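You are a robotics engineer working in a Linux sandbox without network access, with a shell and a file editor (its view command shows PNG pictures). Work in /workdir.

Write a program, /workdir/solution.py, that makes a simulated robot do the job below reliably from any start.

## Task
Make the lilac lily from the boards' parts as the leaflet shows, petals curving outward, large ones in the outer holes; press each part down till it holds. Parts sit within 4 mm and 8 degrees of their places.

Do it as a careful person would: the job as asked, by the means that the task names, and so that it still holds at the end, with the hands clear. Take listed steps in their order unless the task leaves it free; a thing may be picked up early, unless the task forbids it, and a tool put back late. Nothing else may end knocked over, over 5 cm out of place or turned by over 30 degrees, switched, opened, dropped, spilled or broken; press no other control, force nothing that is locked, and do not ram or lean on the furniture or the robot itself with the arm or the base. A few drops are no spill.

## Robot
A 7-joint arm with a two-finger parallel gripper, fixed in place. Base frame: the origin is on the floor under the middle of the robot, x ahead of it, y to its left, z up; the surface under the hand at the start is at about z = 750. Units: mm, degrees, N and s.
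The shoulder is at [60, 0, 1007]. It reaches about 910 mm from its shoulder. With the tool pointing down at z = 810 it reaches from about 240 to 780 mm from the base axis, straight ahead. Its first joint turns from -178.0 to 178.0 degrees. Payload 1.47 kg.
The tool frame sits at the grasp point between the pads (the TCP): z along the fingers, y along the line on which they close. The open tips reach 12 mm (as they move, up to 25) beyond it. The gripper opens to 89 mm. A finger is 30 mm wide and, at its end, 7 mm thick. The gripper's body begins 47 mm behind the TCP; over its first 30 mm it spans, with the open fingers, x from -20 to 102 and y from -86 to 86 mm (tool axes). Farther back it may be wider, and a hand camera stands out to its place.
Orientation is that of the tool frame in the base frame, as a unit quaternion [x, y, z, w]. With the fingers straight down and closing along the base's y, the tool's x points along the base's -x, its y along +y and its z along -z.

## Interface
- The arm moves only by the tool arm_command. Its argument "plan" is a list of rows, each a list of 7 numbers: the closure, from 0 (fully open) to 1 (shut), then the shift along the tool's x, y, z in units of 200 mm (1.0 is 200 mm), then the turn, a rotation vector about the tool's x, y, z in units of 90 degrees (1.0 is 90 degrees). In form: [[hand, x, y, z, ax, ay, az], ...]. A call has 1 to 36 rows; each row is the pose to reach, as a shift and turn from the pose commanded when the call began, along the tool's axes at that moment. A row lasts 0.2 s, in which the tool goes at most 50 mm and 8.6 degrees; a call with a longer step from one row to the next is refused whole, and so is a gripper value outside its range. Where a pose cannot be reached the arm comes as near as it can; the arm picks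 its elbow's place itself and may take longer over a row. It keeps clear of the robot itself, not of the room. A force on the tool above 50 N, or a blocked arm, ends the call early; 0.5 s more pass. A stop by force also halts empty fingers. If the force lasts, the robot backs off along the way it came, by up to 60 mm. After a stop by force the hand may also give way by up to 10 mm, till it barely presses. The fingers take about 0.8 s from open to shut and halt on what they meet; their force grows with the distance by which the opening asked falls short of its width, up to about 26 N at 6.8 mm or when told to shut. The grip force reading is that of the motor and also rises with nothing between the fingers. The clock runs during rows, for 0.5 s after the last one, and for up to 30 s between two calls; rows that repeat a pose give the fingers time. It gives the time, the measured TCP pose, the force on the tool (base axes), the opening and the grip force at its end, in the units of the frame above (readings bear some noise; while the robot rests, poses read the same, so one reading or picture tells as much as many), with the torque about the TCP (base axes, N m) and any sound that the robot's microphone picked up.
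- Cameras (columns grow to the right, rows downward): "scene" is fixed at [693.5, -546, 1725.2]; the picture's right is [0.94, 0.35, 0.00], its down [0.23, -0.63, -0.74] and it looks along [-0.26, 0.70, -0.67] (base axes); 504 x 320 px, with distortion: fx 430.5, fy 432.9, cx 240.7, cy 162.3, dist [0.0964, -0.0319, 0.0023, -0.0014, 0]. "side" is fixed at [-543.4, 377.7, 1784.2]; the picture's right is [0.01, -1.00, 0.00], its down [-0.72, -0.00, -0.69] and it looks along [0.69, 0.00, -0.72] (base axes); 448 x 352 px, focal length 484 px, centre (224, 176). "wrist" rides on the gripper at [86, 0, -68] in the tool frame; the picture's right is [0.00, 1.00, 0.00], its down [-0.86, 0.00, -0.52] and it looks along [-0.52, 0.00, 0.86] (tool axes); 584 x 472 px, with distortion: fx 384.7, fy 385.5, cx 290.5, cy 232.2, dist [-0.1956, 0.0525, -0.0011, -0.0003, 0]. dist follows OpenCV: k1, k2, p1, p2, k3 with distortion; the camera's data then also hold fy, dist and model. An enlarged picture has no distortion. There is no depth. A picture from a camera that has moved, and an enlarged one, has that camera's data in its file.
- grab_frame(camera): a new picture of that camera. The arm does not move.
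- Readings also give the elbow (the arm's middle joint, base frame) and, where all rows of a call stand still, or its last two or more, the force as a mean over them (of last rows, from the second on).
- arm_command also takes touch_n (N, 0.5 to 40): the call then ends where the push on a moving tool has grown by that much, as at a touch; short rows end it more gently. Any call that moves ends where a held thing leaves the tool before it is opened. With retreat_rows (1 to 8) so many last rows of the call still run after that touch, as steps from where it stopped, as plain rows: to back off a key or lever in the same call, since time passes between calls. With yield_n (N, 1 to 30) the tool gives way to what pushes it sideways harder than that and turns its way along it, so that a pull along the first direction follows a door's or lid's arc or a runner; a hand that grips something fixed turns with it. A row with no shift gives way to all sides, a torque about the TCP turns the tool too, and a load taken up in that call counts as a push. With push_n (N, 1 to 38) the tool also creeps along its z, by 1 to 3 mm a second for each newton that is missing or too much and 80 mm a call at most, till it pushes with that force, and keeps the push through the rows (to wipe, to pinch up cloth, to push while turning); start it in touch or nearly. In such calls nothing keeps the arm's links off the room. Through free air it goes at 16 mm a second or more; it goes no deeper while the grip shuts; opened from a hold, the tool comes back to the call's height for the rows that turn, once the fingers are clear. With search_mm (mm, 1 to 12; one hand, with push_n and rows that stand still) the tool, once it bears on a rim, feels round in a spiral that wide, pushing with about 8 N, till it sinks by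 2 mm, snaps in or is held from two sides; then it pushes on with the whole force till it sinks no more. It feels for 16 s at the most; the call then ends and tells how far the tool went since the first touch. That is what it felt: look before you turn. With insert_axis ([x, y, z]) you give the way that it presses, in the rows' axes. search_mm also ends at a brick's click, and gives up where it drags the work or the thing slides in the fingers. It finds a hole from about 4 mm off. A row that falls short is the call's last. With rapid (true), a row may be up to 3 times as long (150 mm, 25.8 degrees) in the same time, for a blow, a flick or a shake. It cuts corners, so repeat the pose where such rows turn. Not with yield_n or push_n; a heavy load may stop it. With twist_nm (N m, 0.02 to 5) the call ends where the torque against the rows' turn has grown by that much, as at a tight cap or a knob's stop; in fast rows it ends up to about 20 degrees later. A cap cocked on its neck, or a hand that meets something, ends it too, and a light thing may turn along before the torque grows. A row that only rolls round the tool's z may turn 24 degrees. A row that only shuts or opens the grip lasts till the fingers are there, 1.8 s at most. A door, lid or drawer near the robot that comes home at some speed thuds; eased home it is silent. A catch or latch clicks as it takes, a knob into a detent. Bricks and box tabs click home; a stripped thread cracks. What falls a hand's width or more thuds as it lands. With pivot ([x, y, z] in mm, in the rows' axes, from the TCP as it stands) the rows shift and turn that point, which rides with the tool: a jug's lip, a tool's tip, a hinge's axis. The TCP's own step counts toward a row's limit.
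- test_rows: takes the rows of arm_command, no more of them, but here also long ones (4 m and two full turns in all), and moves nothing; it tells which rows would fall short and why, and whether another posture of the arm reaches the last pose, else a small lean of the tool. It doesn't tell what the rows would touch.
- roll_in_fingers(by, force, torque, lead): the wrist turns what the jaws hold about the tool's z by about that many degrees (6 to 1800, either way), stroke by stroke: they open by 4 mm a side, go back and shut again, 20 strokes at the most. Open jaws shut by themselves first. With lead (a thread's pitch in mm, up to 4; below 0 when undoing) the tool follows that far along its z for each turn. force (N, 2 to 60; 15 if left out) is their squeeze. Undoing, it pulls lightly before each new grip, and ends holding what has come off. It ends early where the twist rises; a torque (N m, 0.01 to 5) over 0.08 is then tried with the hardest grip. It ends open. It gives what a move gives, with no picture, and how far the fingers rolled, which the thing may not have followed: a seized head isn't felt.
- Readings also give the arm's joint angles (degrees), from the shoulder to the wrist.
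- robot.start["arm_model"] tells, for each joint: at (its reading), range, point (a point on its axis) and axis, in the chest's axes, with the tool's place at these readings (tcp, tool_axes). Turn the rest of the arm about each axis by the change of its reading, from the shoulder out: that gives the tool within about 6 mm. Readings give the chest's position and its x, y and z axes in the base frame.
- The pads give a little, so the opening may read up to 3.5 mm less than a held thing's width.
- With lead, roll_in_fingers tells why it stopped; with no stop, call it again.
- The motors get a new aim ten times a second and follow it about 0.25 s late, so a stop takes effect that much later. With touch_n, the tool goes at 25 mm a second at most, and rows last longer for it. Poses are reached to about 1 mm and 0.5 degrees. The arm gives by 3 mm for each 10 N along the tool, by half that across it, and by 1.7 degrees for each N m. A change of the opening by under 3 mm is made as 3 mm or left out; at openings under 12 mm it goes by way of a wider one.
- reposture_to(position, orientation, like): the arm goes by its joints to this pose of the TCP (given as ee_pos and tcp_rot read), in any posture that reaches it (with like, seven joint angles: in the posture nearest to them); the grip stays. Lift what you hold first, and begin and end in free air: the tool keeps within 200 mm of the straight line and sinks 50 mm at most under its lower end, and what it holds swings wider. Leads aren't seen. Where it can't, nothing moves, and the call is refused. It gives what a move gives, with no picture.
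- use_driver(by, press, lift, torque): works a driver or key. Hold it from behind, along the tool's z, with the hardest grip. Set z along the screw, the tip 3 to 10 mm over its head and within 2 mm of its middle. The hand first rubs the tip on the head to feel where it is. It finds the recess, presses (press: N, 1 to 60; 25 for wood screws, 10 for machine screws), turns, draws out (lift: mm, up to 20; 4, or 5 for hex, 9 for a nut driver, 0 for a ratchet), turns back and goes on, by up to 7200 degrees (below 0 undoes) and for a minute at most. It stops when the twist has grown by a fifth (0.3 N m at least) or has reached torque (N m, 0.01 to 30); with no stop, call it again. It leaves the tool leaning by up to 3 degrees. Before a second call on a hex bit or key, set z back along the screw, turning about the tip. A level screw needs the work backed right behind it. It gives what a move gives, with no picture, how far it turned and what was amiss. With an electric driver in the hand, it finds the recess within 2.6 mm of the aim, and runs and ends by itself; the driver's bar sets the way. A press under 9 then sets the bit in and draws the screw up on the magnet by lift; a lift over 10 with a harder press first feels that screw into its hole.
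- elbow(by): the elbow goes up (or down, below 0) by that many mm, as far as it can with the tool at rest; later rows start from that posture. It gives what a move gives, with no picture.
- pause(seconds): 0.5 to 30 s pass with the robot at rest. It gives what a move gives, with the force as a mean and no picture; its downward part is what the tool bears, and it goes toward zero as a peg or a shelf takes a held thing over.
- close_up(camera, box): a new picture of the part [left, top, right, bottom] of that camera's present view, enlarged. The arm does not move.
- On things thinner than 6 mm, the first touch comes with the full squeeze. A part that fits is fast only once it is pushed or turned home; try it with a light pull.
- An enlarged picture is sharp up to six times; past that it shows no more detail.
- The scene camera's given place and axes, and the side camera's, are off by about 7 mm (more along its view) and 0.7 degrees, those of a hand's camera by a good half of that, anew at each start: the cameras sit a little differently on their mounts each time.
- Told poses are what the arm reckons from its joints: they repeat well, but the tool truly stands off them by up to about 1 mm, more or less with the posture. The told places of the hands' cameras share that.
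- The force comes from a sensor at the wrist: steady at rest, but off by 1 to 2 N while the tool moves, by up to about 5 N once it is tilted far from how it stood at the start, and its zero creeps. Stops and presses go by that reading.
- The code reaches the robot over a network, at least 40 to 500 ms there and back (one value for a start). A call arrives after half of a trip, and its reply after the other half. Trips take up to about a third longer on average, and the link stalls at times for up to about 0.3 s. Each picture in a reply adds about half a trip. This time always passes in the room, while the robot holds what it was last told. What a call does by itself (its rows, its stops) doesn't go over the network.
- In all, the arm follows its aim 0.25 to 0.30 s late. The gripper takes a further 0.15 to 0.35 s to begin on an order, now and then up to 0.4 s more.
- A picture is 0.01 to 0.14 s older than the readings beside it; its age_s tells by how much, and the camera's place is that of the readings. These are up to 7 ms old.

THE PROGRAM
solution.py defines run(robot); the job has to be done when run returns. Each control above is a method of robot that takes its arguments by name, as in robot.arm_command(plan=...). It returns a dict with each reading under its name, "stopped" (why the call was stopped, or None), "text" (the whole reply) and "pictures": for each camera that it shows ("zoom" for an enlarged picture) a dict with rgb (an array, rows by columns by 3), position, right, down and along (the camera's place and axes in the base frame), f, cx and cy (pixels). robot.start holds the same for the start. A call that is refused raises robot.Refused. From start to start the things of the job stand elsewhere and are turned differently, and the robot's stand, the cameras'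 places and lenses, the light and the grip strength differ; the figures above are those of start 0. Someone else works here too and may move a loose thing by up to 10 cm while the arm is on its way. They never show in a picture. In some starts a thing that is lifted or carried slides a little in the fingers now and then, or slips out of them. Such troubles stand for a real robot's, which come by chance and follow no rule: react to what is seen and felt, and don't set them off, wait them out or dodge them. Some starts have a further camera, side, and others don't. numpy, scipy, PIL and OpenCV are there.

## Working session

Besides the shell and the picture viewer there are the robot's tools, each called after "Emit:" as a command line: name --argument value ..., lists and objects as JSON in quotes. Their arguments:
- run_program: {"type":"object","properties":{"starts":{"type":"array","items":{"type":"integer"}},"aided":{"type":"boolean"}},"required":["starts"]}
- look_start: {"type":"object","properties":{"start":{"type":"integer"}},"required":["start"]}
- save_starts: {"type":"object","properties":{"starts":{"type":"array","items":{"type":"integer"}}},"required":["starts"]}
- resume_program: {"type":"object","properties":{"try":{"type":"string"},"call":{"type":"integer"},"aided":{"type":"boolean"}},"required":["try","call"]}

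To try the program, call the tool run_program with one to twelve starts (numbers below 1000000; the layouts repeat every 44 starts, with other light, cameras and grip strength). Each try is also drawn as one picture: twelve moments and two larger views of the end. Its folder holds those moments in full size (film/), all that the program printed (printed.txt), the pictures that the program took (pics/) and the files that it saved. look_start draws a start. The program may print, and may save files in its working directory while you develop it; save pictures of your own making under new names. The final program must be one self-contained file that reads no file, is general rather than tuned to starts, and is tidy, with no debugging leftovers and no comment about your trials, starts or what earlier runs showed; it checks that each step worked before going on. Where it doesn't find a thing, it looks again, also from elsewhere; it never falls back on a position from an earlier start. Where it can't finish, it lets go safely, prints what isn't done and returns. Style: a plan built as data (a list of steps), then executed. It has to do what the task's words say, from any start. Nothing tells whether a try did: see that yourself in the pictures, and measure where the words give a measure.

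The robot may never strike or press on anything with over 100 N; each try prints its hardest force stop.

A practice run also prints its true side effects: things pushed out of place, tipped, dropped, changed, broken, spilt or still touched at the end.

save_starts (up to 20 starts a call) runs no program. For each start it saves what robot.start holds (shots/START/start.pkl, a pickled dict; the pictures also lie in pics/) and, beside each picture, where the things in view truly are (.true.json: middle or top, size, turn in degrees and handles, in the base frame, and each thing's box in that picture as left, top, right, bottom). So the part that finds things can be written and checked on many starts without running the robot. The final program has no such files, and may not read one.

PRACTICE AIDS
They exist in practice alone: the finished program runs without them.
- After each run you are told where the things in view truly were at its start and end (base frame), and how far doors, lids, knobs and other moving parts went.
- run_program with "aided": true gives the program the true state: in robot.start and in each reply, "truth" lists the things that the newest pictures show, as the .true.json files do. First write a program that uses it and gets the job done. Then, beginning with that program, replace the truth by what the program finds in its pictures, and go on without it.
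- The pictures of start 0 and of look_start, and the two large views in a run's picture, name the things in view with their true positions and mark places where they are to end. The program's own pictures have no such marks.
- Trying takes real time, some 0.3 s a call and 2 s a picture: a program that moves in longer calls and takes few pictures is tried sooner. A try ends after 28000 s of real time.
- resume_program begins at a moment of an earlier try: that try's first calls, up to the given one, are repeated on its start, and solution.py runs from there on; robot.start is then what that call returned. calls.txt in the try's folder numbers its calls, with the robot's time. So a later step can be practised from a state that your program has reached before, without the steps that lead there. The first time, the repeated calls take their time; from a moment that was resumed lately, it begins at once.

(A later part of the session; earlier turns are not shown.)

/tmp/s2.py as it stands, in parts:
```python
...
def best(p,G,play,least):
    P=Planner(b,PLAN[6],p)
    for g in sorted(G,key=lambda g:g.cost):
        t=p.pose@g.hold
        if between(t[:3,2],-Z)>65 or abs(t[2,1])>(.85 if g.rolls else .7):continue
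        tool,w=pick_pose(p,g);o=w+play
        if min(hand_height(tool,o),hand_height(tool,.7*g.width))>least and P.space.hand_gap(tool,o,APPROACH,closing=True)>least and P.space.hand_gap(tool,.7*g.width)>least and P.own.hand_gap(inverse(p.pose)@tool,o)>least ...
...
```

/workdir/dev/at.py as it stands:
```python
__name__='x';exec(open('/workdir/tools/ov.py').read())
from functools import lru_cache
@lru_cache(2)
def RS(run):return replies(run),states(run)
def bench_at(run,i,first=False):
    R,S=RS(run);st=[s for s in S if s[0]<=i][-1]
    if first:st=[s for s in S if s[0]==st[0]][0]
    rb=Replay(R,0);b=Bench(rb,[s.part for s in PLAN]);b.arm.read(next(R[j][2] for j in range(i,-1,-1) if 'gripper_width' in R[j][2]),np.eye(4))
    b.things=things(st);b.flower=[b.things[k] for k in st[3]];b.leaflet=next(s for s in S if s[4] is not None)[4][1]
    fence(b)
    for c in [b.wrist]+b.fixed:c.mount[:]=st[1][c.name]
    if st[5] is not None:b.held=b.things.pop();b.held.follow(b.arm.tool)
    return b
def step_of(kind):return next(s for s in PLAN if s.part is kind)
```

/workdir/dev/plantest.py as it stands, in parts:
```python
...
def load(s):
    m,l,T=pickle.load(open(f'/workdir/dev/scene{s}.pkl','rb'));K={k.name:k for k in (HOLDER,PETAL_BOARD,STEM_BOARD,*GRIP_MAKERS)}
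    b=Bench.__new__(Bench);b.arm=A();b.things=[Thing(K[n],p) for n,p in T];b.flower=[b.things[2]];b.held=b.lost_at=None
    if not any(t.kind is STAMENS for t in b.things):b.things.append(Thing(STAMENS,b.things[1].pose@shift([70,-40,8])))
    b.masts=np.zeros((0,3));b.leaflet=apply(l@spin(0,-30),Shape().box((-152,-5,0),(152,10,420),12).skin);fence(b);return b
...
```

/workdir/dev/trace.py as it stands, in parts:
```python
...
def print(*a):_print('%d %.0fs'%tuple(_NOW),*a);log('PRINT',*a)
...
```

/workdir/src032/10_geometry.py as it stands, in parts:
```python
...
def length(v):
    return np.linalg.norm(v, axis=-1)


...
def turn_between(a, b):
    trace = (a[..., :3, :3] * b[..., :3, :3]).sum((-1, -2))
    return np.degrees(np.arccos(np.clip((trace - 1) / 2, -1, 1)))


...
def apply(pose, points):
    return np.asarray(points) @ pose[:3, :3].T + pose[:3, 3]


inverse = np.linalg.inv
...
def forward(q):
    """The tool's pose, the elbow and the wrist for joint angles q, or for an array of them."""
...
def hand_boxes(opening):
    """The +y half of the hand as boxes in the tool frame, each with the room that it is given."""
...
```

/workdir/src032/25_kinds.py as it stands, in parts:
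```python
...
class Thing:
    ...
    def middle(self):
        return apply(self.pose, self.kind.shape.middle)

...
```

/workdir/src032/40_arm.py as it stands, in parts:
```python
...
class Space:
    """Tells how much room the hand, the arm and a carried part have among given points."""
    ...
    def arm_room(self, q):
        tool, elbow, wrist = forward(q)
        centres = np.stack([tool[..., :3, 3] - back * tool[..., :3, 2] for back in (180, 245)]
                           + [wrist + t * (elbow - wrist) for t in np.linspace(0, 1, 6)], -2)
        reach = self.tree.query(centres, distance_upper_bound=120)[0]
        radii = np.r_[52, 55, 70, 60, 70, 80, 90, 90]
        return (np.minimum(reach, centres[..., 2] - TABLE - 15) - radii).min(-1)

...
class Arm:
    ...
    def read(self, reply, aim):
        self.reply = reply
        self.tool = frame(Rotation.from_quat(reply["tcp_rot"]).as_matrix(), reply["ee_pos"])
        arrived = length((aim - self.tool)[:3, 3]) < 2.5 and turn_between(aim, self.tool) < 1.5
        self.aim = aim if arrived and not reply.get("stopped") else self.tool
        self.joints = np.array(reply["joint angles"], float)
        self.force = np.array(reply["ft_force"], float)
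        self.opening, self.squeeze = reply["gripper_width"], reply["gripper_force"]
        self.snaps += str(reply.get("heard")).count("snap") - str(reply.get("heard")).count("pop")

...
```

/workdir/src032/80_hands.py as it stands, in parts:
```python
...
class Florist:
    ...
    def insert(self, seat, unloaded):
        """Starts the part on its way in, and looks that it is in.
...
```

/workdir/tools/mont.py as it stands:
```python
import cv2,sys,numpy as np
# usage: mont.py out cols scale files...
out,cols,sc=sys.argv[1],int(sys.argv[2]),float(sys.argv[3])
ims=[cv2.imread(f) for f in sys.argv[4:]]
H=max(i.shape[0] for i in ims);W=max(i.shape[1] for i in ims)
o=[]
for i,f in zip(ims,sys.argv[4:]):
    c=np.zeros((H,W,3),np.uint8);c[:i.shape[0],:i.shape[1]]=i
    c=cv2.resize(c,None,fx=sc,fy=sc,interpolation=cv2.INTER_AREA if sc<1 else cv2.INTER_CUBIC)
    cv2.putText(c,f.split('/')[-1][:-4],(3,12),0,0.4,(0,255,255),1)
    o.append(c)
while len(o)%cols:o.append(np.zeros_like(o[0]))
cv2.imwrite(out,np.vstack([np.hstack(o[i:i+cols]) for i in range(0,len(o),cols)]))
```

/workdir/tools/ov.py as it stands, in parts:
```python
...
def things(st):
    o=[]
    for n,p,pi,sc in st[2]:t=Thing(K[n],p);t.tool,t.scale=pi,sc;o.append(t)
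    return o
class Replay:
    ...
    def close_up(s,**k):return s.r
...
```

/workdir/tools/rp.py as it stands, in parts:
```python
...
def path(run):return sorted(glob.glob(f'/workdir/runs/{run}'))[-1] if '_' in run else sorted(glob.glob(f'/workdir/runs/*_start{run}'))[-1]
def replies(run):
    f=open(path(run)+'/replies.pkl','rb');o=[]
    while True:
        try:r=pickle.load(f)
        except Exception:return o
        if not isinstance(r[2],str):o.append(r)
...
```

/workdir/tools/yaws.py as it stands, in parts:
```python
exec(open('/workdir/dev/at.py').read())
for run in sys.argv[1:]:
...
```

```bash
cd /workdir && cat src/10_geometry.py > solution.py; cat >> solution.py <<'E'

def run(robot):
    q=np.array([ 75.,19.8,5.3,97.9,-61.5,68.4,93.5])
    g=forward(q)[0]
    print(robot.start.get('gripper_width'))
    r=robot.reposture_to(position=g[:3,3].tolist(),like=q.tolist(),orientation=Rotation.from_matrix(g[:3,:3]).as_quat().tolist())
    p=robot.close_up(camera='scene',box=[150,40,390,200])
    print(r['time_s'],r['gripper_width'],np.round(np.array(r['joint angles'])-q,1),r['ft_force'],[(t['centre'],t['yaw']) for t in p['truth'] if 'holder' in t['name']])
E
ls runs/033_start26/film
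```

```text
00_0s.png
01_24s.png
02_61s.png
03_92s.png
04_117s.png
05_146s.png
06_185s.png
07_232s.png
08_290s.png
09_385s.png
10_477s.png
11_586s.png
```

Emit:
resume_program --try "032_start26" --call 545 --aided true

```text
start 26: the program ran to its end; ended at 576 s after 2 calls; force stops 0; side effects: none; picture: runs/034_start26/film.png
truly, at the start (base frame, mm): iron stem holder middle [442.0, 229.0, 775.0], turned -54.0 degrees; green leaf pair middle [521.0, 44.0, 770.0], turned 126.0 degrees; large lily petal middle [160.0, 463.0, 762.0], turned -41.0 degrees; large lily petal middle [292.0, 451.0, 760.0], turned -169.0 degrees; large lily petal middle [331.0, 352.0, 796.0], turned -46.0 degrees; small lily petal middle [219.0, 253.0, 753.0], turned 56.0 degrees; small lily petal middle [158.0, 389.0, 768.0], turned 116.0 degrees; small lily petal middle [292.0, 263.0, 757.0], turned 179.0 degrees; taped lily stem middle [551.0, 144.0, 828.0], turned -55.0 degrees; green lily calyx middle [771.0, -11.0, 769.0], turned -18.0 degrees; white lily stamen bunch middle [580.0, -26.0, 811.0], turned -55.0 degrees; stem board middle [573.0, 54.0, 768.0], turned -55.0 degrees; petal board middle [244.0, 371.0, 763.0], turned -45.0 degrees
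truly, at the end (base frame, mm): iron stem holder middle [442.0, 229.0, 775.0], turned -54.0 degrees; green leaf pair middle [441.0, 229.0, 857.0], turned 164.0 degrees; large lily petal middle [395.0, 216.0, 955.0], turned 105.0 degrees; large lily petal middle [453.0, 277.0, 955.0], turned -14.0 degrees; large lily petal middle [476.0, 195.0, 955.0], turned -135.0 degrees; small lily petal middle [442.0, 257.0, 786.0], turned 127.0 degrees; small lily petal middle [159.0, 387.0, 767.0], turned 113.0 degrees; small lily petal middle [423.0, 249.0, 961.0], turned 44.0 degrees; taped lily stem middle [442.0, 229.0, 840.0], turned -51.0 degrees; green lily calyx middle [442.0, 229.0, 915.0], turned -15.0 degrees; white lily stamen bunch middle [580.0, -26.0, 811.0], turned -55.0 degrees; pink pipe cleaner flower middle [373.0, 628.0, 769.0], turned -39.0 degrees; lily leaflet middle [607.0, 547.0, 926.0], turned -48.0 degrees; green floral tape roll middle [187.0, 675.0, 756.0], turned -45.0 degrees; petal board middle [245.0, 371.0, 763.0], turned -47.0 degrees; yellow pipe cleaner flower middle [299.0, 696.0, 769.0], turned -41.0 degrees
0.0
575.9 0.0 [-2.2  0.   2.7  0.  -0.7  0.8  0.3] [0.0, 0.6, -0.7] [([442.0, 229.0, 775.0], -54.0)]
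```

```bash
cd /workdir && tail -4 runs/034_start26/calls.txt; cat > /tmp/sw.py <<'E'
exec(open('/workdir/dev/at.py').read())
import glob,pickle
out=[]
for d in sorted(glob.glob('/workdir/runs/032_start*')):
    run=d.split('/')[-1];R=replies(run);last=R[0][2];T={}
    C={int(l.split()[0]):float(l.split()[1]) for l in open(d+'/calls.txt')}
    for i,(n,k,r) in enumerate(R):
        if n=='reposture_to' and 'joint angles' in r and R[i-1][0]=='reposture_to' and 'joint angles' in R[i-1][2]:
            q0,q1=np.array(last['joint angles']),np.array(k['like']);t=forward(np.linspace(q0,q1,40))[0]
            out.append((run,i,r['time_s']-last['time_s'],abs(q1-q0).max(),length(np.diff(t[:,:3,3],axis=0)).sum(),turn_between(t[1:],t[:-1]).sum() if 0 else sum(turn_between(a,b) for a,b in zip(t[1:],t[:-1])),last['gripper_force']>5 and last['gripper_width']>1,abs(q1-q0)))
        if 'joint angles' in r:last=r
pickle.dump(out,open('/tmp/sw.pkl','wb'))
for held in (0,1):
    o=[x for x in out if x[6]==held];print('held',held,len(o))
    for x in sorted(o,key=lambda x:x[3])[::max(1,len(o)//22)]:print(x[0][4:],x[1],'dt %.1f dq %.0f len %.0f turn %.0f'%x[2:6],np.round(x[7]))
E
OMP_NUM_THREADS=1 python /tmp/sw.py
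```

```text
544 574.3 s close_up
545 573.1 s close_up
546 575.9 s reposture_to
547 576.0 s close_up
held 0 226
start27 784 dt 0.9 dq 1 len 7 turn 0 [1. 0. 1. 1. 0. 1. 0.]
start15 277 dt 1.0 dq 8 len 80 turn 0 [7. 5. 2. 8. 2. 2. 7.]
start21 344 dt 1.1 dq 9 len 76 turn 0 [1. 2. 2. 8. 3. 9. 5.]
start26 51 dt 1.0 dq 12 len 82 turn 0 [ 9.  5.  7.  4.  4.  1. 12.]
start15 92 dt 1.2 dq 15 len 70 turn 1 [ 2. 13.  3. 15.  1.  3.  2.]
start22 260 dt 1.3 dq 23 len 182 turn 0 [ 0. 23.  5.  9.  0. 13.  4.]
start20 604 dt 1.4 dq 29 len 109 turn 2 [ 2.  3.  4. 11. 29.  1. 25.]
start25 100 dt 1.6 dq 34 len 256 turn 3 [16. 13. 17.  3.  2. 18. 34.]
start15 707 dt 1.6 dq 39 len 339 turn 66 [27. 27.  1. 11.  1.  9. 39.]
start20 369 dt 1.7 dq 45 len 461 turn 63 [45. 19. 21. 12. 30. 14. 32.]
start25 380 dt 2.0 dq 54 len 170 turn 69 [37. 16.  1.  6. 50. 29. 54.]
start14 324 dt 2.0 dq 59 len 221 turn 31 [14.  7.  1. 32. 59. 28. 26.]
start20 494 dt 2.3 dq 66 len 535 turn 80 [66.  4. 15. 61. 60. 66. 44.]
start25 500 dt 2.4 dq 72 len 170 turn 108 [ 2. 44.  8. 44. 72. 43. 24.]
start21 560 dt 2.3 dq 75 len 72 turn 55 [49.  6. 44. 12. 40. 20. 75.]
start20 53 dt 3.2 dq 81 len 88 turn 91 [ 4. 21.  9. 32.  5. 24. 81.]
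start19 318 dt 2.6 dq 96 len 202 turn 86 [17.  4. 12. 39. 96.  7. 87.]
start21 418 dt 3.0 dq 114 len 263 turn 149 [ 28.  26.  28.  64. 114.  37.  33.]
start21 258 dt 3.8 dq 149 len 280 turn 109 [ 22.  30.   3.   9.  37.  20. 149.]
start23 542 dt 4.1 dq 170 len 173 turn 255 [ 43.  40.  10.  22.  54.  44. 170.]
start26 322 dt 4.6 dq 193 len 157 turn 261 [ 28.   9.  11.  11.  53.  19. 193.]
start20 239 dt 4.9 dq 209 len 154 turn 276 [ 22.   5.  19.  12.  50.  15. 209.]
start21 638 dt 5.3 dq 229 len 409 turn 169 [ 53.  13.   7.  21.  22.   8. 229.]
held 1 204
start21 743 dt 1.8 dq 7 len 69 turn 7 [2. 7. 2. 0. 0. 0. 0.]
start26 765 dt 0.9 dq 7 len 60 turn 7 [4. 7. 4. 0. 0. 0. 0.]
start20 799 dt 1.0 dq 7 len 64 turn 7 [6. 7. 6. 0. 0. 0. 0.]
start27 665 dt 1.8 dq 9 len 80 turn 0 [4. 9. 5. 9. 1. 3. 8.]
start20 721 dt 1.1 dq 11 len 81 turn 1 [ 6.  5.  6.  7. 11.  7.  1.]
start25 481 dt 1.2 dq 13 len 70 turn 0 [ 1. 13.  5.  9.  4.  6.  1.]
start23 559 dt 1.1 dq 14 len 70 turn 1 [ 1. 14.  3. 12.  4.  2.  4.]
start14 708 dt 1.3 dq 16 len 41 turn 0 [ 1.  6.  1. 16.  1. 10.  2.]
start22 239 dt 1.2 dq 18 len 135 turn 20 [18.  9.  3. 18.  5. 13.  3.]
start20 400 dt 1.3 dq 22 len 172 turn 2 [ 0. 17.  2.  6. 13. 13. 22.]
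start13 41 dt 2.1 dq 30 len 282 turn 3 [25.  5.  2.  0.  1.  7. 30.]
start20 183 dt 1.8 dq 35 len 306 turn 66 [30. 12.  1. 31.  1. 22. 35.]
start19 301 dt 1.7 dq 48 len 252 turn 5 [ 6. 14.  1. 20. 31.  6. 48.]
start15 467 dt 2.1 dq 56 len 314 turn 61 [18.  3.  5. 56. 46. 49.  2.]
start19 651 dt 2.7 dq 65 len 359 turn 121 [ 3. 43.  3. 20. 65. 31. 53.]
start23 708 dt 2.3 dq 71 len 274 turn 98 [46.  9. 24. 69. 71. 34.  0.]
start23 524 dt 2.4 dq 77 len 327 turn 55 [ 3.  5.  1. 48. 48. 38. 77.]
start23 134 dt 3.2 dq 83 len 101 turn 126 [ 3. 20.  2. 31. 53.  4. 83.]
start25 370 dt 2.6 dq 88 len 84 turn 91 [ 0. 19.  2. 21.  4.  4. 88.]
start27 464 dt 2.9 dq 97 len 67 turn 118 [ 5. 11. 17. 15. 14.  2. 97.]
start18 408 dt 3.3 dq 106 len 390 turn 89 [  1.  17.   4.  75. 106.  53.  78.]
start23 610 dt 4.4 dq 134 len 385 turn 127 [100.  53.  70.  11.  43.  63. 134.]
start21 578 dt 4.4 dq 156 len 133 turn 137 [ 92.  15.  74.  39.  51.  44. 156.]
```

```bash
cd /workdir && python - <<'E'
import pickle,numpy as np
o=pickle.load(open('/tmp/sw.pkl','rb'))
for held in (0,1):
    r=np.array([x[2]-.8-x[3]/50 for x in o if x[6]==held]);print(held,np.histogram(r,[-1,-.2,.2,.5,.7,1,1.3,2,5])[0])
    for x in o:
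        if x[6]==held and x[2]-.8-x[3]/50>.3:print('  ',x[0][4:],x[1],'res %.1f dq %.0f len %.0f turn %.0f'%(x[2]-.8-x[3]/50,*x[3:6]),np.round(x[7]))
E
grep -n "^ 54[3-7] " runs/032_start26/log.txt | cut -c1-200
```

```text
0 [  2 174  15   2  30   3   0   0]
   start13 393 res 0.9 dq 47 len 306 turn 17 [ 3.  9.  9. 33. 46. 38. 47.]
   start14 237 res 0.7 dq 169 len 418 turn 112 [ 40.  10.   1.  15.  43.  34. 169.]
   start14 362 res 0.9 dq 36 len 72 turn 47 [15.  3.  4.  1. 36. 14.  6.]
   start14 809 res 0.7 dq 209 len 141 turn 227 [  2.   1.  12.  15.   7.  22. 209.]
   start15 450 res 0.8 dq 58 len 439 turn 66 [21. 13.  2. 58. 41. 23. 39.]
   start15 566 res 0.7 dq 158 len 211 turn 275 [ 43.  20.   6.   8.  90.  34. 158.]
   start18 116 res 1.1 dq 11 len 80 turn 0 [ 4.  7.  4. 11.  1.  4.  8.]
   start18 134 res 0.9 dq 173 len 279 turn 181 [  8.  39.   1.  42.  34.   4. 173.]
   start18 207 res 0.3 dq 9 len 18 turn 0 [9. 1. 9. 2. 1. 3. 1.]
   start18 245 res 1.0 dq 38 len 323 turn 0 [ 2. 38.  2. 12.  1. 27.  2.]
   start18 425 res 1.0 dq 91 len 155 turn 134 [10.  3. 19. 31. 91. 11. 21.]
   start18 469 res 0.3 dq 48 len 307 turn 15 [ 3. 36.  3.  7. 48. 34. 46.]
   start18 545 res 0.4 dq 32 len 160 turn 0 [ 2.  6.  1. 32.  0. 27.  0.]
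   start18 652 res 1.0 dq 54 len 228 turn 59 [41. 29. 45. 19. 11. 16. 54.]
   start18 694 res 0.9 dq 66 len 393 turn 50 [66. 41. 44. 20. 25.  4. 10.]
   start19 11 res 0.7 dq 42 len 257 turn 91 [42.  8.  8. 11.  8.  3. 40.]
   start19 98 res 0.7 dq 61 len 347 turn 104 [39. 15.  4.  1.  1. 15. 61.]
   start19 351 res 0.8 dq 10 len 80 turn 1 [ 3.  9.  9. 10.  2.  9.  8.]
   start19 516 res 0.8 dq 82 len 268 turn 141 [13. 54. 41.  5. 82. 48.  4.]
   start19 521 res 0.8 dq 54 len 265 turn 111 [54. 41. 11. 45. 51.  4. 12.]
   start19 553 res 0.8 dq 8 len 82 turn 1 [3. 8. 8. 7. 3. 1. 8.]
   start20 53 res 0.8 dq 81 len 88 turn 91 [ 4. 21.  9. 32.  5. 24. 81.]
   start20 598 res 0.9 dq 10 len 81 turn 0 [ 9.  8.  1. 10.  0.  2.  7.]
   start20 782 res 0.9 dq 36 len 312 turn 45 [36.  0.  1. 18. 11. 26.  8.]
   start21 54 res 0.8 dq 13 len 81 turn 0 [ 4.  8.  5. 13.  3.  5.  8.]
   start21 187 res 0.8 dq 19 len 167 turn 2 [ 4. 12.  7.  9. 11. 19. 15.]
   start22 81 res 0.9 dq 7 len 39 turn 0 [2. 0. 2. 6. 1. 7. 0.]
   start22 331 res 0.7 dq 204 len 446 turn 241 [ 24.  23.   4.  21.  18.  11. 204.]
   start23 11 res 0.8 dq 42 len 258 turn 91 [42.  8.  3. 12. 10.  2. 42.]
   start23 725 res 0.9 dq 47 len 117 turn 71 [35. 12.  4. 36. 47.  5.  4.]
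   start25 275 res 0.9 dq 9 len 81 turn 0 [7. 7. 3. 7. 2. 1. 9.]
   start26 432 res 0.8 dq 59 len 555 turn 58 [43. 33.  3. 38. 59. 51. 50.]
   start26 667 res 0.8 dq 9 len 81 turn 0 [2. 5. 6. 7. 2. 2. 9.]
   start27 73 res 0.8 dq 12 len 80 turn 0 [12.  6.  3.  7.  2.  1. 10.]
   start27 727 res 0.8 dq 9 len 80 turn 0 [5. 6. 7. 5. 4. 1. 9.]
   start27 818 res 0.8 dq 10 len 80 turn 0 [10.  7.  1.  9.  1.  2.  9.]
   start27 875 res 0.8 dq 15 len 70 turn 0 [ 0. 15.  1. 12.  1.  3.  0.]
   start27 917 res 0.8 dq 57 len 408 turn 86 [57.  1. 14. 32.  0. 32. 43.]
1 [  0 131  23  10  34   3   2   1]
   start13 41 res 0.7 dq 30 len 282 turn 3 [25.  5.  2.  0.  1.  7. 30.]
   start13 340 res 0.7 dq 84 len 307 turn 99 [15. 16. 21. 24. 84. 25. 39.]
   start13 495 res 0.7 dq 93 len 237 turn 118 [56. 14. 29. 21. 93. 36.  7.]
   start13 634 res 0.8 dq 7 len 68 turn 7 [2. 7. 3. 0. 1. 0. 1.]
   start13 676 res 0.8 dq 7 len 73 turn 7 [1. 7. 2. 1. 1. 0. 0.]
   start14 121 res 1.4 dq 153 len 876 turn 232 [ 67.  10.  10.  17.  11.   8. 153.]
   start14 156 res 0.8 dq 88 len 529 turn 122 [85. 17.  2.  5. 88.  1. 63.]
   start14 341 res 0.3 dq 55 len 32 turn 66 [ 0.  3. 14.  6.  0. 24. 55.]
   start14 481 res 0.7 dq 105 len 158 turn 154 [ 24.  11.  17.   4.  41.  39. 105.]
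   start14 628 res 0.8 dq 220 len 111 turn 277 [  5.  33.  14.  56.  67.  34. 220.]
   start14 646 res 0.8 dq 15 len 82 turn 1 [ 3. 15.  6. 11. 13.  3.  8.]
   start14 706 res 0.9 dq 79 len 57 turn 93 [11. 13.  3. 24. 11. 25. 79.]
   start15 428 res 0.8 dq 14 len 79 turn 0 [ 2. 10.  5. 14.  3.  5.  7.]
   start15 682 res 0.8 dq 10 len 86 turn 1 [10.  2.  3.  6.  0.  8.  8.]
   start15 724 res 0.9 dq 27 len 79 turn 1 [ 1.  9.  3. 27.  2. 18.  1.]
   start18 41 res 0.8 dq 96 len 414 turn 101 [72. 13.  3.  8. 85.  3. 96.]
   start18 189 res 0.5 dq 66 len 391 turn 54 [15.  6. 28. 64. 66. 61. 33.]
   start18 190 res 0.5 dq 65 len 288 turn 95 [47.  3. 12. 56. 65. 22.  8.]
   start18 369 res 0.3 dq 15 len 108 turn 1 [ 3. 15.  4.  9.  1.  6.  1.]
   start18 408 res 0.4 dq 106 len 390 turn 89 [  1.  17.   4.  75. 106.  53.  78.]
   start18 584 res 0.3 dq 14 len 86 turn 0 [ 2.  4.  1. 14.  2.  2. 11.]
   start18 618 res 1.1 dq 7 len 67 turn 7 [1. 7. 1. 0. 0. 0. 0.]
   start18 711 res 1.1 dq 7 len 75 turn 7 [2. 7. 2. 0. 1. 0. 0.]
   start19 402 res 0.7 dq 14 len 70 turn 0 [ 1. 14.  0. 12.  0.  2.  1.]
   start19 504 res 0.4 dq 51 len 349 turn 125 [40.  1. 18. 46. 51.  1. 39.]
   start19 505 res 1.0 dq 51 len 346 turn 137 [40.  1. 17. 46. 51.  1. 39.]
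   start19 540 res 1.3 dq 150 len 291 turn 132 [ 82.  13.  15.   1. 102.  24. 150.]
   start19 651 res 0.6 dq 65 len 359 turn 121 [ 3. 43.  3. 20. 65. 31. 53.]
   start20 41 res 0.9 dq 76 len 329 turn 58 [36. 35.  8. 11.  6. 16. 76.]
   start20 621 res 0.7 dq 136 len 137 turn 140 [ 74.   4.  58.   5.  35.  45. 136.]
   start21 578 res 0.5 dq 156 len 133 turn 137 [ 92.  15.  74.  39.  51.  44. 156.]
   start21 612 res 0.8 dq 7 len 72 turn 7 [5. 7. 6. 0. 1. 0. 1.]
   start21 656 res 1.4 dq 101 len 35 turn 126 [  2.   6.   0.  10.  31.  12. 101.]
   start21 743 res 0.9 dq 7 len 69 turn 7 [2. 7. 2. 0. 0. 0. 0.]
   start22 162 res 0.6 dq 82 len 141 turn 107 [15. 23.  1. 33. 36. 20. 82.]
   start22 462 res 0.8 dq 7 len 73 turn 7 [1. 7. 1. 0. 0. 0. 0.]
   start22 501 res 0.8 dq 7 len 77 turn 7 [5. 7. 6. 0. 2. 0. 1.]
   start22 650 res 0.6 dq 155 len 34 turn 165 [  6.   5.   8.   5.  14.   4. 155.]
   start23 134 res 0.7 dq 83 len 101 turn 126 [ 3. 20.  2. 31. 53.  4. 83.]
   start23 379 res 0.8 dq 43 len 246 turn 57 [20. 27.  1.  2.  8. 30. 43.]
   start23 473 res 0.7 dq 261 len 423 turn 210 [ 56.   2.   7.  37.   4.  33. 261.]
   start23 610 res 0.9 dq 134 len 385 turn 127 [100.  53.  70.  11.  43.  63. 134.]
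   start23 645 res 0.8 dq 9 len 79 turn 0 [4. 9. 4. 8. 3. 1. 8.]
   start25 241 res 0.8 dq 70 len 166 turn 140 [ 5. 12. 36. 38. 66. 32. 70.]
   start25 242 res 0.7 dq 35 len 203 turn 83 [ 5.  6. 21. 19. 33. 16. 35.]
   start25 243 res 0.5 dq 34 len 253 turn 88 [ 8.  6. 24. 19. 33. 16. 34.]
   start25 330 res 0.4 dq 71 len 369 turn 43 [61. 23. 64. 71. 55. 53. 37.]
   start25 406 res 0.5 dq 100 len 283 turn 115 [ 40.  14.  13.  15. 100.  20.  84.]
   start25 440 res 0.9 dq 26 len 105 turn 0 [ 1. 14.  1. 26.  0. 12.  0.]
   start25 482 res 2.2 dq 142 len 375 turn 229 [  2.   2.  11.  16.  91.  59. 142.]
   start26 41 res 0.9 dq 77 len 385 turn 85 [36. 16.  5.  1. 53. 44. 77.]
   start26 305 res 0.7 dq 74 len 194 turn 147 [24. 26. 10.  1. 74. 26. 45.]
   start26 408 res 0.8 dq 10 len 79 turn 0 [ 3.  8.  7.  8.  0.  3. 10.]
   start26 449 res 0.6 dq 81 len 85 turn 113 [14. 11.  6. 15. 30.  0. 81.]
   start26 615 res 0.8 dq 18 len 160 turn 18 [ 2. 18.  2.  0.  1.  0.  1.]
   start27 346 res 0.8 dq 102 len 350 turn 147 [102.   4.  40.  26.  84.  19.   8.]
   start27 596 res 0.6 dq 66 len 256 turn 124 [17. 45. 10. 27. 64.  5. 66.]
   start27 665 res 0.8 dq 9 len 80 turn 0 [4. 9. 5. 9. 1. 3. 8.]
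   start27 934 res 0.9 dq 12 len 93 turn 7 [ 4.  2.  4. 12.  1.  7.  0.]
563: 543  574.2   . rows 5 {} [632.8 236.4 846.5] F [-0.6  0.1 -0.1] w 3.10 25.20   
564: 543  574.2 < check_hold [ 0. -0. -0. -0.  0.  0.] 
565: 545  574.2 < find_again holder@[442.5 229.8 749.8] err[ 0.4  0.8 -0.2] tilt 0/0 yaw -2/-54 
566: 546  578.8   . swing [ 74.   19.8   6.5  97.7 -61.6  68.5  93.4] dq 100 dt 4.6 off 1 
567: 547  580.1   . swing [ 75.9  25.9   5.7 117.1 -73.4  59.8 120.4] dq 27 dt 1.3 off 2 
568: 547  580.1 > line_up petal board [-20.3 140.3   1.3] final=False up [78.1 39.  48.8] yaw 71
569: 547  580.1 < check_hold [ 0.  0.  0. -0. -0. -0.] 
```

```bash
cd /workdir && cat tools/moved.py | head -30; OMP_NUM_THREADS=1 python tools/moved.py '03[012]_start*' | cut -c1-200 | grep -i "holder\|start" | head -50; grep -l -i "someone\|moved by" runs/*/printed.txt runs/*/calls.txt | head
```

```text
# moved.py RUN... : when boards / holder truly moved
import sys,glob;sys.path.insert(0,'/workdir/tools')
from rp import *
for pat in sys.argv[1:]:
  for d in sorted(glob.glob('/workdir/runs/'+pat)):
    last={};o=''
    for i,(n,kw,r) in enumerate(replies(d.split('/')[-1])):
        for t in r.get('truth') or []:
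            if t['name'] in('stem board','petal board','iron stem holder','lily leaflet'):
                c=np.r_[t['centre'],t['yaw']];p=last.get(t['name'],(i,c))
                if abs(c-p[1]).max()>2.5:o+=' | %s %d-%d %s'%(t['name'][:5],p[0],i,(c-p[1]).astype(int).tolist());last[t['name']]=(i,c)
                else:last[t['name']]=(i,p[1])
    print(d.split('/')[-1],o)
030_start16  | petal 214-215 [4, 0, 0, 1] | petal 267-268 [4, 3, 0, 1] | petal 326-327 [1, -3, 0, 0]
030_start29  | iron  193-194 [2, 5, 0, 5] | petal 374-375 [0, -3, 0, 0] | petal 375-376 [-2, -3, 0, 2]
030_start4  | petal 441-442 [-4, 2, 0, 0]
030_start8 
031_start1  | petal 552-553 [3, 2, 0, 0] | iron  684-685 [0, -3, 0, 4]
031_start11 
031_start12  | petal 234-235 [3, -1, 0, 1] | petal 385-386 [2, -3, 0, 0] | stem  759-760 [5, 2, 0, -1] | petal 903-904 [-4, -9, 0, 0]
031_start2  | petal 163-164 [3, 2, 0, 0] | petal 332-333 [-4, -4, 0, -1] | stem  400-401 [3, -2, 0, -1] | petal 552-553 [1, 4, 0, 1]
031_start3  | petal 256-257 [2, 4, 0, 0]
031_start5  | petal 249-250 [1, -3, 0, -1] | petal 433-434 [6, 2, 0, 2] | petal 606-607 [2, 3, 0, 0] | petal 676-677 [-7, -10, 0, -2]
031_start52  | stem  232-233 [0, -3, 0, 0] | petal 279-280 [0, -4, 0, 1] | petal 290-291 [-1, -3, 0, 0] | petal 305-306 [6, -5, 0, 0] | stem  523-524 [-3, 2, 0, 1]
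031_start9  | lily  587-588 [4, 1, 0, 0]
032_start13 
032_start14  | petal 268-269 [0, -3, 0, 1] | petal 513-514 [-3, -1, 0, 1]
032_start15  | petal 322-323 [0, -3, 0, 0] | iron  340-341 [6, -9, 2, -13] | iron  341-342 [-1, -7, 2, -7] | iron  342-343 [1, 1, -4, 0]
032_start18  | petal 270-271 [-1, 3, 0, 0]
032_start19 
032_start20  | petal 33-34 [-3, -2, 0, -1] | petal 284-285 [-3, -3, 0, 1] | petal 576-577 [3, -1, 0, -1]
032_start21  | petal 35-36 [-3, 1, 0, -1] | petal 380-381 [0, 3, 0, 0] | petal 382-383 [2, -4, 0, 0]
032_start22  | stem  130-131 [-3, 1, 0, 0] | petal 266-267 [0, -3, 0, 1] | petal 359-360 [-15, 2, 0, 3] | petal 541-542 [7, 7, 0, 1] | petal 641-642 [2, -3, 0, 1]
032_start23  | stem  370-371 [0, -3, 0, -1]
032_start25  | petal 143-144 [-8, 1, 0, -2] | petal 703-704 [-1, -3, 0, -1]
032_start26  | petal 399-400 [1, -3, 0, -1] | iron  545-546 [-6, 62, 0, 73] | iron  559-560 [-4, 20, 0, -23]
032_start27  | petal 113-114 [-2, 4, 0, 0] | petal 374-375 [0, 1, 7, 1] | petal 375-376 [0, 0, -7, 0] | petal 551-552 [-3, 0, 0, -3] | petal 554-555 [-4, -4, 0, 1]
```

```bash
cd /workdir && cat > dev/passes.py <<'E'
exec(open('/workdir/dev/at.py').read())
import glob,pickle
out=[]
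for d in sorted(glob.glob('/workdir/runs/'+sys.argv[1])):
    run=d.split('/')[-1];R,S=RS(run);last=R[0][2]
    for i,(n,k,r) in enumerate(R):
        if n=='reposture_to' and 'joint angles' in r and i>S[0][0]:
            st=[s for s in S if s[0]<i][-1];T=things(st);F=[T[j] for j in st[3]]
            if len(F)>1:
                P=np.vstack([t.skin for t in F[1:]]);q=np.linspace(last['joint angles'],k['like'],40);sp=Space(P)
                low,high,m=hand_boxes(last['gripper_width']);best=(99,)
                for s,t in enumerate(forward(q)[0]):
                    if length(t[:2,3]-F[0].middle[:2])>330:continue
                    L=apply(inverse(t),P[::3]);L2=L.copy();L2[:,1]=abs(L[:,1])
                    g=np.maximum(low[4:,None]-L2,L2-high[4:,None]).max(-1);a,j=np.unravel_index(g.argmin(),g.shape)
                    if g.min()<best[0]:best=(round(g.min()),a+4,s,np.round(L[j]))
                ar=sp.arm_room(q)
                if best[0]<22 or ar.min()<26:print(run[2:],i,'held' if st[5] is not None else '',*best,'arm %.0f@%d'%(ar.min(),ar.argmin()),'dq %.0f'%abs(q[0]-q[-1]).max())
        if 'joint angles' in r:last=r
E
OMP_NUM_THREADS=1 python dev/passes.py '032_start*' > /tmp/p.txt; wc -l /tmp/p.txt; awk '$NF>30' /tmp/p.txt | grep -v -E " (0|1|2|37|38|39) \[" | head -70
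```

```text
46 /tmp/p.txt
2_start13 182  21 4 19 [ 26. 111. -29.] arm 267@39 dq 238
2_start13 410 held 21 9 24 [ 135.   35. -146.] arm 13@39 dq 87
2_start13 600 held 59 6 16 [  90.  110. -219.] arm 24@26 dq 114
2_start13 617  25 6 7 [  35.  -77. -181.] arm 21@12 dq 63
2_start14 156 held 19 8 32 [ 87. -35. -38.] arm 154@0 dq 88
2_start14 204 held 21 4 21 [ 24.  78. -16.] arm 141@39 dq 61
2_start19 467  25 4 31 [  22. -102.  -23.] arm 13@39 dq 293
2_start23 240 held 18 4 29 [-10.  73. -18.] arm 167@39 dq 76
2_start23 344 held 17 4 27 [ 22.  74. -39.] arm 201@39 dq 100
2_start25 224  20 4 34 [ -20. -111. -106.] arm 173@39 dq 231
2_start25 592 held 21 9 23 [135. -37. -56.] arm 251@0 dq 67
2_start26 546 held 13 6 16 [ -50.   61. -123.] arm 23@5 dq 100
2_start27 707 held 22 6 31 [  22.  -74. -143.] arm 24@39 dq 35
2_start27 725  20 4 17 [ 22. -85. -91.] arm 43@3 dq 36
2_start27 841 held 49 9 21 [ 161.   65. -174.] arm 15@36 dq 117
2_start27 874  21 6 7 [  56.  -73. -138.] arm 47@9 dq 58
```

```bash
cd /workdir && cat > dev/jumps.py <<'E'
import sys,glob;sys.path.insert(0,'/workdir/tools')
from rp import *
for d in sorted(glob.glob('/workdir/runs/'+sys.argv[1])):
    last={};tcp=[];o=''
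    try:R=replies(d.split('/')[-1])
    except Exception:continue
    for i,(n,kw,r) in enumerate(R):
        tcp.append(np.array(r['ee_pos']) if 'ee_pos' in r else tcp[-1])
        T=r.get('truth') or [];names=[t['name'] for t in T]
        for k,t in enumerate(T):
            if 'yaw' not in t or ('petal' in t['name'] and 'board' not in t['name'] and names.count(t['name'])!=3) or (names.count(t['name'])>1 and 'petal' not in t['name']) or 'flower' in t['name']:continue
            key=t['name'],names[:k].count(t['name']);c=np.r_[t['centre'],t['yaw'],t['tilt']];p=last.get(key,(i,c))
            if np.linalg.norm((c-p[1])[:3])>12 and min(np.linalg.norm(x-y[:3]) for x in tcp[p[0]:] for y in(c,p[1]))>70:o+='\n    %s %d-%d %s %s d=%.0f %.0f'%(t['name'],p[0],i,n,(c-p[1]).astype(int).tolist(),np.linalg.norm(tcp[p[0]]-p[1][:3]),np.linalg.norm(tcp[-1]-p[1][:3]))
            last[key]=(i,c)
    print(d.split('/')[-1],o)
E
OMP_NUM_THREADS=1 python dev/jumps.py '0[23][0-8]_start*' | grep -B1 "^  " | grep -v "^--" | head -70
```

```text
021_start13 
    iron stem holder 68-69 arm_command [-21, 1, 0, 2, 0] d=172 231
    taped lily stem 68-69 arm_command [-21, 1, 0, 1, 0] d=108 167
021_start23 
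    lilac offcut 132-148 reposture_to [0, -31, 0, -1, -2] d=205 242
    green leaf pair 269-270 arm_command [-33, -32, -60, 341, 75] d=98 117
    green leaf pair 317-318 arm_command [60, -11, -73, 5, -27] d=85 115
024_start17 
    large lily petal 353-354 arm_command [-14, -10, -2, -3, -4] d=107 108
    large lily petal 353-354 arm_command [-10, -8, -1, -2, -4] d=110 111
    green lily calyx 353-354 arm_command [-10, -6, -3, -2, -4] d=99 104
024_start23 
    green lily calyx 260-261 arm_command [12, 1, -3, -5, -4] d=91 93
025_start0 
    large lily petal 113-114 arm_command [7, -9, -4, 10, 3] d=79 117
025_start17 
    small lily petal 132-133 reposture_to [54, 1, 0, 0, 0] d=338 108
    small lily petal 134-135 close_up [17, 0, 0, 0, 0] d=98 98
    large lily petal 153-154 arm_command [13, -7, 0, -2, 0] d=147 150
    large lily petal 153-154 arm_command [13, -4, 0, 0, 0] d=104 115
026_start0 
    large lily petal 138-139 arm_command [6, -13, 0, -8, 8] d=80 118
026_start17 
    iron stem holder 59-60 reposture_to [-55, -5, 0, -1, 0] d=150 182
026_start23 
    large lily petal 189-190 reposture_to [34, 6, -2, 265, -3] d=231 111
    large lily petal 189-190 reposture_to [103, 14, 1, -64, 0] d=110 111
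    large lily petal 189-190 reposture_to [30, 35, 0, -20, 0] d=179 228
    small lily petal 189-190 reposture_to [43, 53, 0, -17, 0] d=110 223
    petal board 189-190 reposture_to [59, 45, 0, -15, 0] d=90 180
027_start13 
    iron stem holder 443-444 reposture_to [-7, -10, 0, 14, 0] d=497 357
    green leaf pair 443-444 reposture_to [-8, -11, 0, 11, 0] d=455 296
    large lily petal 443-444 reposture_to [2, -17, 0, 14, 0] d=400 221
    large lily petal 443-444 reposture_to [-18, -14, 0, 13, 0] d=398 283
    taped lily stem 443-444 reposture_to [-7, -10, 0, 14, 0] d=463 308
    green lily calyx 443-444 reposture_to [-7, -10, 0, 13, 0] d=432 259
027_start7 
    white lily stamen bunch 71-72 arm_command [-14, 3, 47, -1, 19] d=86 94
    stem board 71-72 arm_command [4, -3, 36, -1, 15] d=112 138
    green leaf pair 74-75 reposture_to [3, -3, 130, 1, 9] d=74 185
    white lily stamen bunch 74-75 reposture_to [-1, -2, 126, -2, 8] d=95 163
    stem board 74-75 reposture_to [6, -3, 123, -1, 8] d=116 214
    green leaf pair 75-76 reposture_to [-238, 419, -8, 2, 9] d=75 432
    white lily stamen bunch 75-76 reposture_to [-242, 422, -5, 1, 7] d=97 483
    stem board 75-76 reposture_to [-237, 417, -11, 0, 7] d=117 422
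    green leaf pair 76-77 reposture_to [-11, 5, -150, 3, -24] d=76 135
    white lily stamen bunch 76-77 reposture_to [13, -12, -156, 10, -24] d=98 188
    stem board 76-77 reposture_to [-16, 5, -132, 6, -25] d=119 135
    petal board 341-342 arm_command [8, 9, 0, 0, 0] d=73 73
    stem board 341-342 arm_command [10, 8, 0, -1, -1] d=144 144
    small lily petal 588-589 arm_command [9, -35, -5, -238, -2] d=86 86
028_start24 
    small lily petal 138-139 arm_command [8, 8, -41, -13, 73] d=162 163
    small lily petal 567-568 arm_command [-43, 19, -130, 4, -36] d=753 753
028_start7 
    white lily stamen bunch 73-74 arm_command [-1, 1, 13, 1, 2] d=126 125
    white lily stamen bunch 74-75 arm_command [3, -1, -13, 0, -2] d=125 128
    white lily stamen bunch 118-119 arm_command [-3, 0, 13, -1, 1] d=132 132
    white lily stamen bunch 119-120 arm_command [-1, 0, -13, -1, -1] d=133 135
    white lily stamen bunch 141-142 arm_command [0, 2, 13, 0, 2] d=125 124
    white lily stamen bunch 142-143 arm_command [1, -1, -13, 0, -2] d=123 125
    white lily stamen bunch 161-162 arm_command [-17, -18, 0, -7, 0] d=95 95
    stem board 161-162 arm_command [-13, -16, 0, -4, 0] d=109 109
    white lily stamen bunch 183-184 arm_command [-10, -22, 0, -6, -1] d=118 118
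    stem board 183-184 arm_command [-3, -22, 0, -5, 0] d=112 112
    green leaf pair 225-226 arm_command [-24, 28, 0, -3, 0] d=123 120
    stem board 225-226 arm_command [-23, 30, 0, -3, 0] d=114 109
    green leaf pair 243-244 arm_command [-18, 31, 0, -1, 0] d=125 117
    stem board 243-244 arm_command [-18, 32, 0, -1, 0] d=113 102
```

```bash
cd /workdir && OMP_NUM_THREADS=1 python dev/passes.py '027_start13' 2>&1 | grep -E " 44[0-9] "; OMP_NUM_THREADS=1 python dev/passes.py '03[01]_start*' | awk '$NF>30' | grep -v -E " (0|1|2|37|38|39) \[" | head -40;  OMP_NUM_THREADS=1 python dev/jumps.py '03[0-2]_start*' | grep -B1 "^  " | grep -v "^--" | grep -v "stem \|leaf pair 5\|lily petal 5[45]" | head -50
```

```text
0_start16 260  12 4 14 [ 19.  77. -34.] arm 34@39 dq 159
0_start4 234 held 29 9 15 [ 142.  -45. -154.] arm 15@29 dq 146
0_start4 291  65 6 21 [ -77.  117. -225.] arm 15@36 dq 35
1_start1 781 held 21 4 22 [ -28. -111.  -28.] arm 204@0 dq 145
1_start11 625  46 6 10 [ -83.   98. -196.] arm 18@2 dq 40
1_start12 544 held 18 4 19 [-25. 103. -32.] arm 121@0 dq 37
1_start12 589  21 4 4 [ 19. 110. -28.] arm 322@0 dq 272
1_start2 228  20 4 16 [  26. -106.  -29.] arm 169@39 dq 40
1_start2 520 held 21 9 16 [135. -32. -60.] arm 256@0 dq 72
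1_start2 775 held 21 4 35 [ -28. -112.  -30.] arm 297@39 dq 59
1_start3 602  20 8 35 [121.  33. -38.] arm 283@39 dq 75
1_start3 618 held 20 8 7 [ 94.  36. -37.] arm 273@0 dq 36
1_start52 222 held 20 4 28 [-27.  75. -16.] arm 172@39 dq 108
1_start52 420 held 19 4 15 [ 23. -81. -19.] arm 281@0 dq 35
1_start52 757 held 21 8 13 [121. -38. -42.] arm 269@0 dq 49
1_start9 250 held 20 9 20 [134. -35. -84.] arm 20@39 dq 81
1_start9 285 held 20 4 15 [-25. -78. -15.] arm 283@0 dq 53
1_start9 359 held 20 4 13 [ 23. -81. -18.] arm 281@0 dq 88
1_start9 580  20 5 7 [-44.  70. -34.] arm 255@0 dq 82
1_start9 598 held 20 9 11 [ 134.  -37. -127.] arm 53@22 dq 111
1_start9 644 held 19 8 22 [112.  27. -38.] arm 285@39 dq 88
030_start4 
    green leaf pair 79-80 arm_command [-1, 0, 48, 0, 0] d=72 96
    green leaf pair 82-83 reposture_to [-70, -2, 273, 1, 0] d=72 307
    green leaf pair 83-84 reposture_to [-191, 383, -161, 12, 8] d=72 387
    green leaf pair 84-85 reposture_to [-412, 121, -149, 19, 7] d=72 398
031_start12 
031_start52 
    small lily petal 870-871 reposture_to [-28, 85, 0, 0, 0] d=226 104
032_start15 
    green leaf pair 75-76 arm_command [0, -1, 47, 1, 0] d=72 96
    green leaf pair 78-79 reposture_to [22, 3, 222, 4, 5] d=72 258
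    large lily petal 340-341 arm_command [-13, -10, 1, -13, 3] d=84 82
    large lily petal 341-342 arm_command [-13, -3, 1, -7, 2] d=96 93
    large lily petal 342-343 arm_command [17, 1, -2, 0, -5] d=103 101
    green lily calyx 342-343 arm_command [13, 1, -4, 0, -5] d=79 76
032_start22 
    small lily petal 359-360 arm_command [-17, -2, 0, 2, 0] d=89 89
    small lily petal 359-360 arm_command [-14, 1, 0, 3, 0] d=90 91
    petal board 359-360 arm_command [-15, 3, 0, 3, 0] d=119 119
    large lily petal 369-370 reposture_to [-1, 48, 0, -194, 98] d=161 228
032_start26 
    green lily calyx 545-546 reposture_to [-6, 62, 0, 73, 0] d=203 350
    green lily calyx 559-560 reposture_to [-4, 20, 0, -22, 0] d=143 273
032_start27 
    small lily petal 778-779 reposture_to [-46, -58, 15, -209, 27] d=192 105
```

```bash
cd /workdir && ls runs/033_start26/pics | tail -26 | head -30; python tools/mont.py view/m.png 3 0.7 $(ls runs/033_start26/pics/*.png | tail -12 | sed -n '2p;4p;6p;7p;8p;9p')
```

```text
591_zoom.json
591_zoom.png
593_zoom.json
593_zoom.png
595_zoom.json
595_zoom.png
597_zoom.json
597_zoom.png
599_zoom.json
599_zoom.png
601_zoom.json
601_zoom.png
603_zoom.json
603_zoom.png
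605_zoom.json
605_zoom.png
607_zoom.json
607_zoom.png
609_zoom.json
609_zoom.png
611_zoom.json
611_zoom.png
613_zoom.json
613_zoom.png
615_zoom.json
615_zoom.png
```

View /workdir/view/m.png

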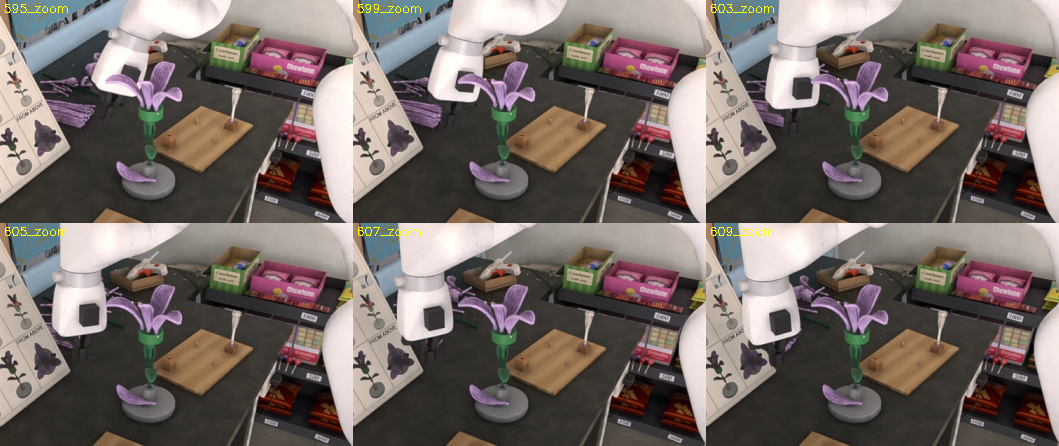

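```bash
cd /workdir && sed -n 1,12p src/10_geometry.py && grep -n "room_along" src/* dev/*.py | cut -c1-140 && sed -n '/^class Fit/,/^def calibrate/p' src/30_vision.py && grep -n -A16 "^def best_fit" src/30_vision.py
```

```text
"""Builds the chenille lily: stem, leaf pair, calyx, large petals, small petals, stamens.

Every thing is found by fitting its shape to the pictures of all the cameras. A part that cannot go
home in the grip that it can be picked up with is first stood up elsewhere and gripped anew.
Poses are 4 x 4 matrices in the base frame; units are mm, degrees and N.
"""
from collections import namedtuple
from contextlib import suppress
from functools import cached_property, lru_cache
from heapq import heappop, heappush
from itertools import product, zip_longest

src/40_arm.py:76:    def room_along(self, start, end, opening, load):
src/40_arm.py:91:        rooms = np.array([self.room_along(q, q, opening, load) for q in stops])
src/40_arm.py:102:            if last not in reached and self.room_along(
src/50_bench.py:109:            return -np.inf if posture is None else space.room_along(posture, posture, arm.opening, load)
dev/dry.py:9:    if not w:sp=b.space();print('NOWAY',a.joints.round(),pk.posture.round(),[(round(sp.room_along(q,q,25,None)),bool(sp.route(q
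class Fit:
    """Moves things, as one body, until their outlines and holes match the views.

    For a held thing, `pads` is the frame in which it can shift and turn.
    """

    def __init__(self, things, views, others=(), freedom=None, pads=None):
        self.things, self.pads = things, pads
        self.sights = [(thing, view, view.blind_to(thing, others, held=pads is not None))
                       for thing in things for view in views]
        self.stiffness = 1 / (np.r_[freedom or things[0].kind.freedom, 0.08] + 1e-5) ** 2
        self.motion = np.zeros(8)
        self.match = self.matched = 0

    @property
    def pivot(self):
        return shift(self.things[0].middle) if self.pads is None else self.pads

    def equations(self, reach, mounts=()):
        """Normal equations in the body's shift, turn, squash and swell, and the mounts' shifts and turns."""
        matrix = np.diag(np.r_[self.stiffness, np.zeros(6 * len(mounts))])
        vector = np.r_[-self.stiffness * self.motion, np.zeros(6 * len(mounts))]
        matched, total, pivot = 0, 10, self.pivot
        for thing, view, blind in self.sights:
            points, on_outline, ways, offsets, noise = view.evidence(thing, blind, reach)
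            offsets = np.nan_to_num(offsets, nan=1e6) - on_outline * self.motion[7]
            _, across, _, middle = thing.tool[:3].T
            slopes = np.column_stack([
                leverage(pivot, apply(inverse(thing.squash), points), ways @ thing.squash[:3, :3]),
                (ways @ across) * ((points - middle) @ across), on_outline,
                *(-leverage(view.pose, points, ways) * (mount is view.mount) for mount in mounts)])
            weights = 1 / (noise * (1 + (offsets / (0.4 * noise + 0.4 * reach)) ** 2)) ** 2
            matrix += slopes.T * weights @ slopes
            vector += slopes.T * weights @ offsets
            matched, total = matched + (abs(offsets) < noise).sum(), total + len(offsets)
        self.match, self.matched = matched / total, matched
        return matrix, vector

    def step(self, motion):
        self.motion += motion
        change = self.pivot @ twist(motion) @ inverse(self.pivot)
        for thing in self.things:
            thing.pose = change @ thing.pose
            thing.scale = min(1, thing.scale * np.exp(motion[6]))

    def solve(self, reach=6):
        """Returns the share of the visible outline that matches."""
        for span in [*np.geomspace(reach, 1, int(4 + reach / 2)), 1]:
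            matrix, vector = self.equations(span)
            self.step(np.linalg.solve(matrix[:8, :8], vector[:8]))
        return self.match


def best_fit(thing, poses, views, others, reach=6, **how):
    """Fits a thing from one pose after another till it matches well; keeps the best, returns its match."""
    best, others = (-1, thing), [other for other in others if other is not thing]
    for pose in poses:
        trial = Thing(thing.kind, pose, thing.tool, thing.scale)
        match = Fit([trial], views, others, **how).solve(reach)
        if match > best[0] + 0.03:
            best = (match, trial)
        if match > thing.kind.likely + 0.25:
            break
    thing.pose, thing.scale = best[1].pose, best[1].scale
    return best[0]


def calibrate(cameras, things, views, reach):
210:def best_fit(thing, poses, views, others, reach=6, **how):
211-    """Fits a thing from one pose after another till it matches well; keeps the best, returns its match."""
212-    best, others = (-1, thing), [other for other in others if other is not thing]
213-    for pose in poses:
214-        trial = Thing(thing.kind, pose, thing.tool, thing.scale)
215-        match = Fit([trial], views, others, **how).solve(reach)
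216-        if match > best[0] + 0.03:
217-            best = (match, trial)
218-        if match > thing.kind.likely + 0.25:
219-            break
220-    thing.pose, thing.scale = best[1].pose, best[1].scale
221-    return best[0]
222-
223-
224-def calibrate(cameras, things, views, reach):
225-    """Fits the cameras' mounts together with all the things, and corrects them in place."""
226-    fits, mounts = [Fit([thing], views, things) for thing in things], [c.mount for c in cameras]
```

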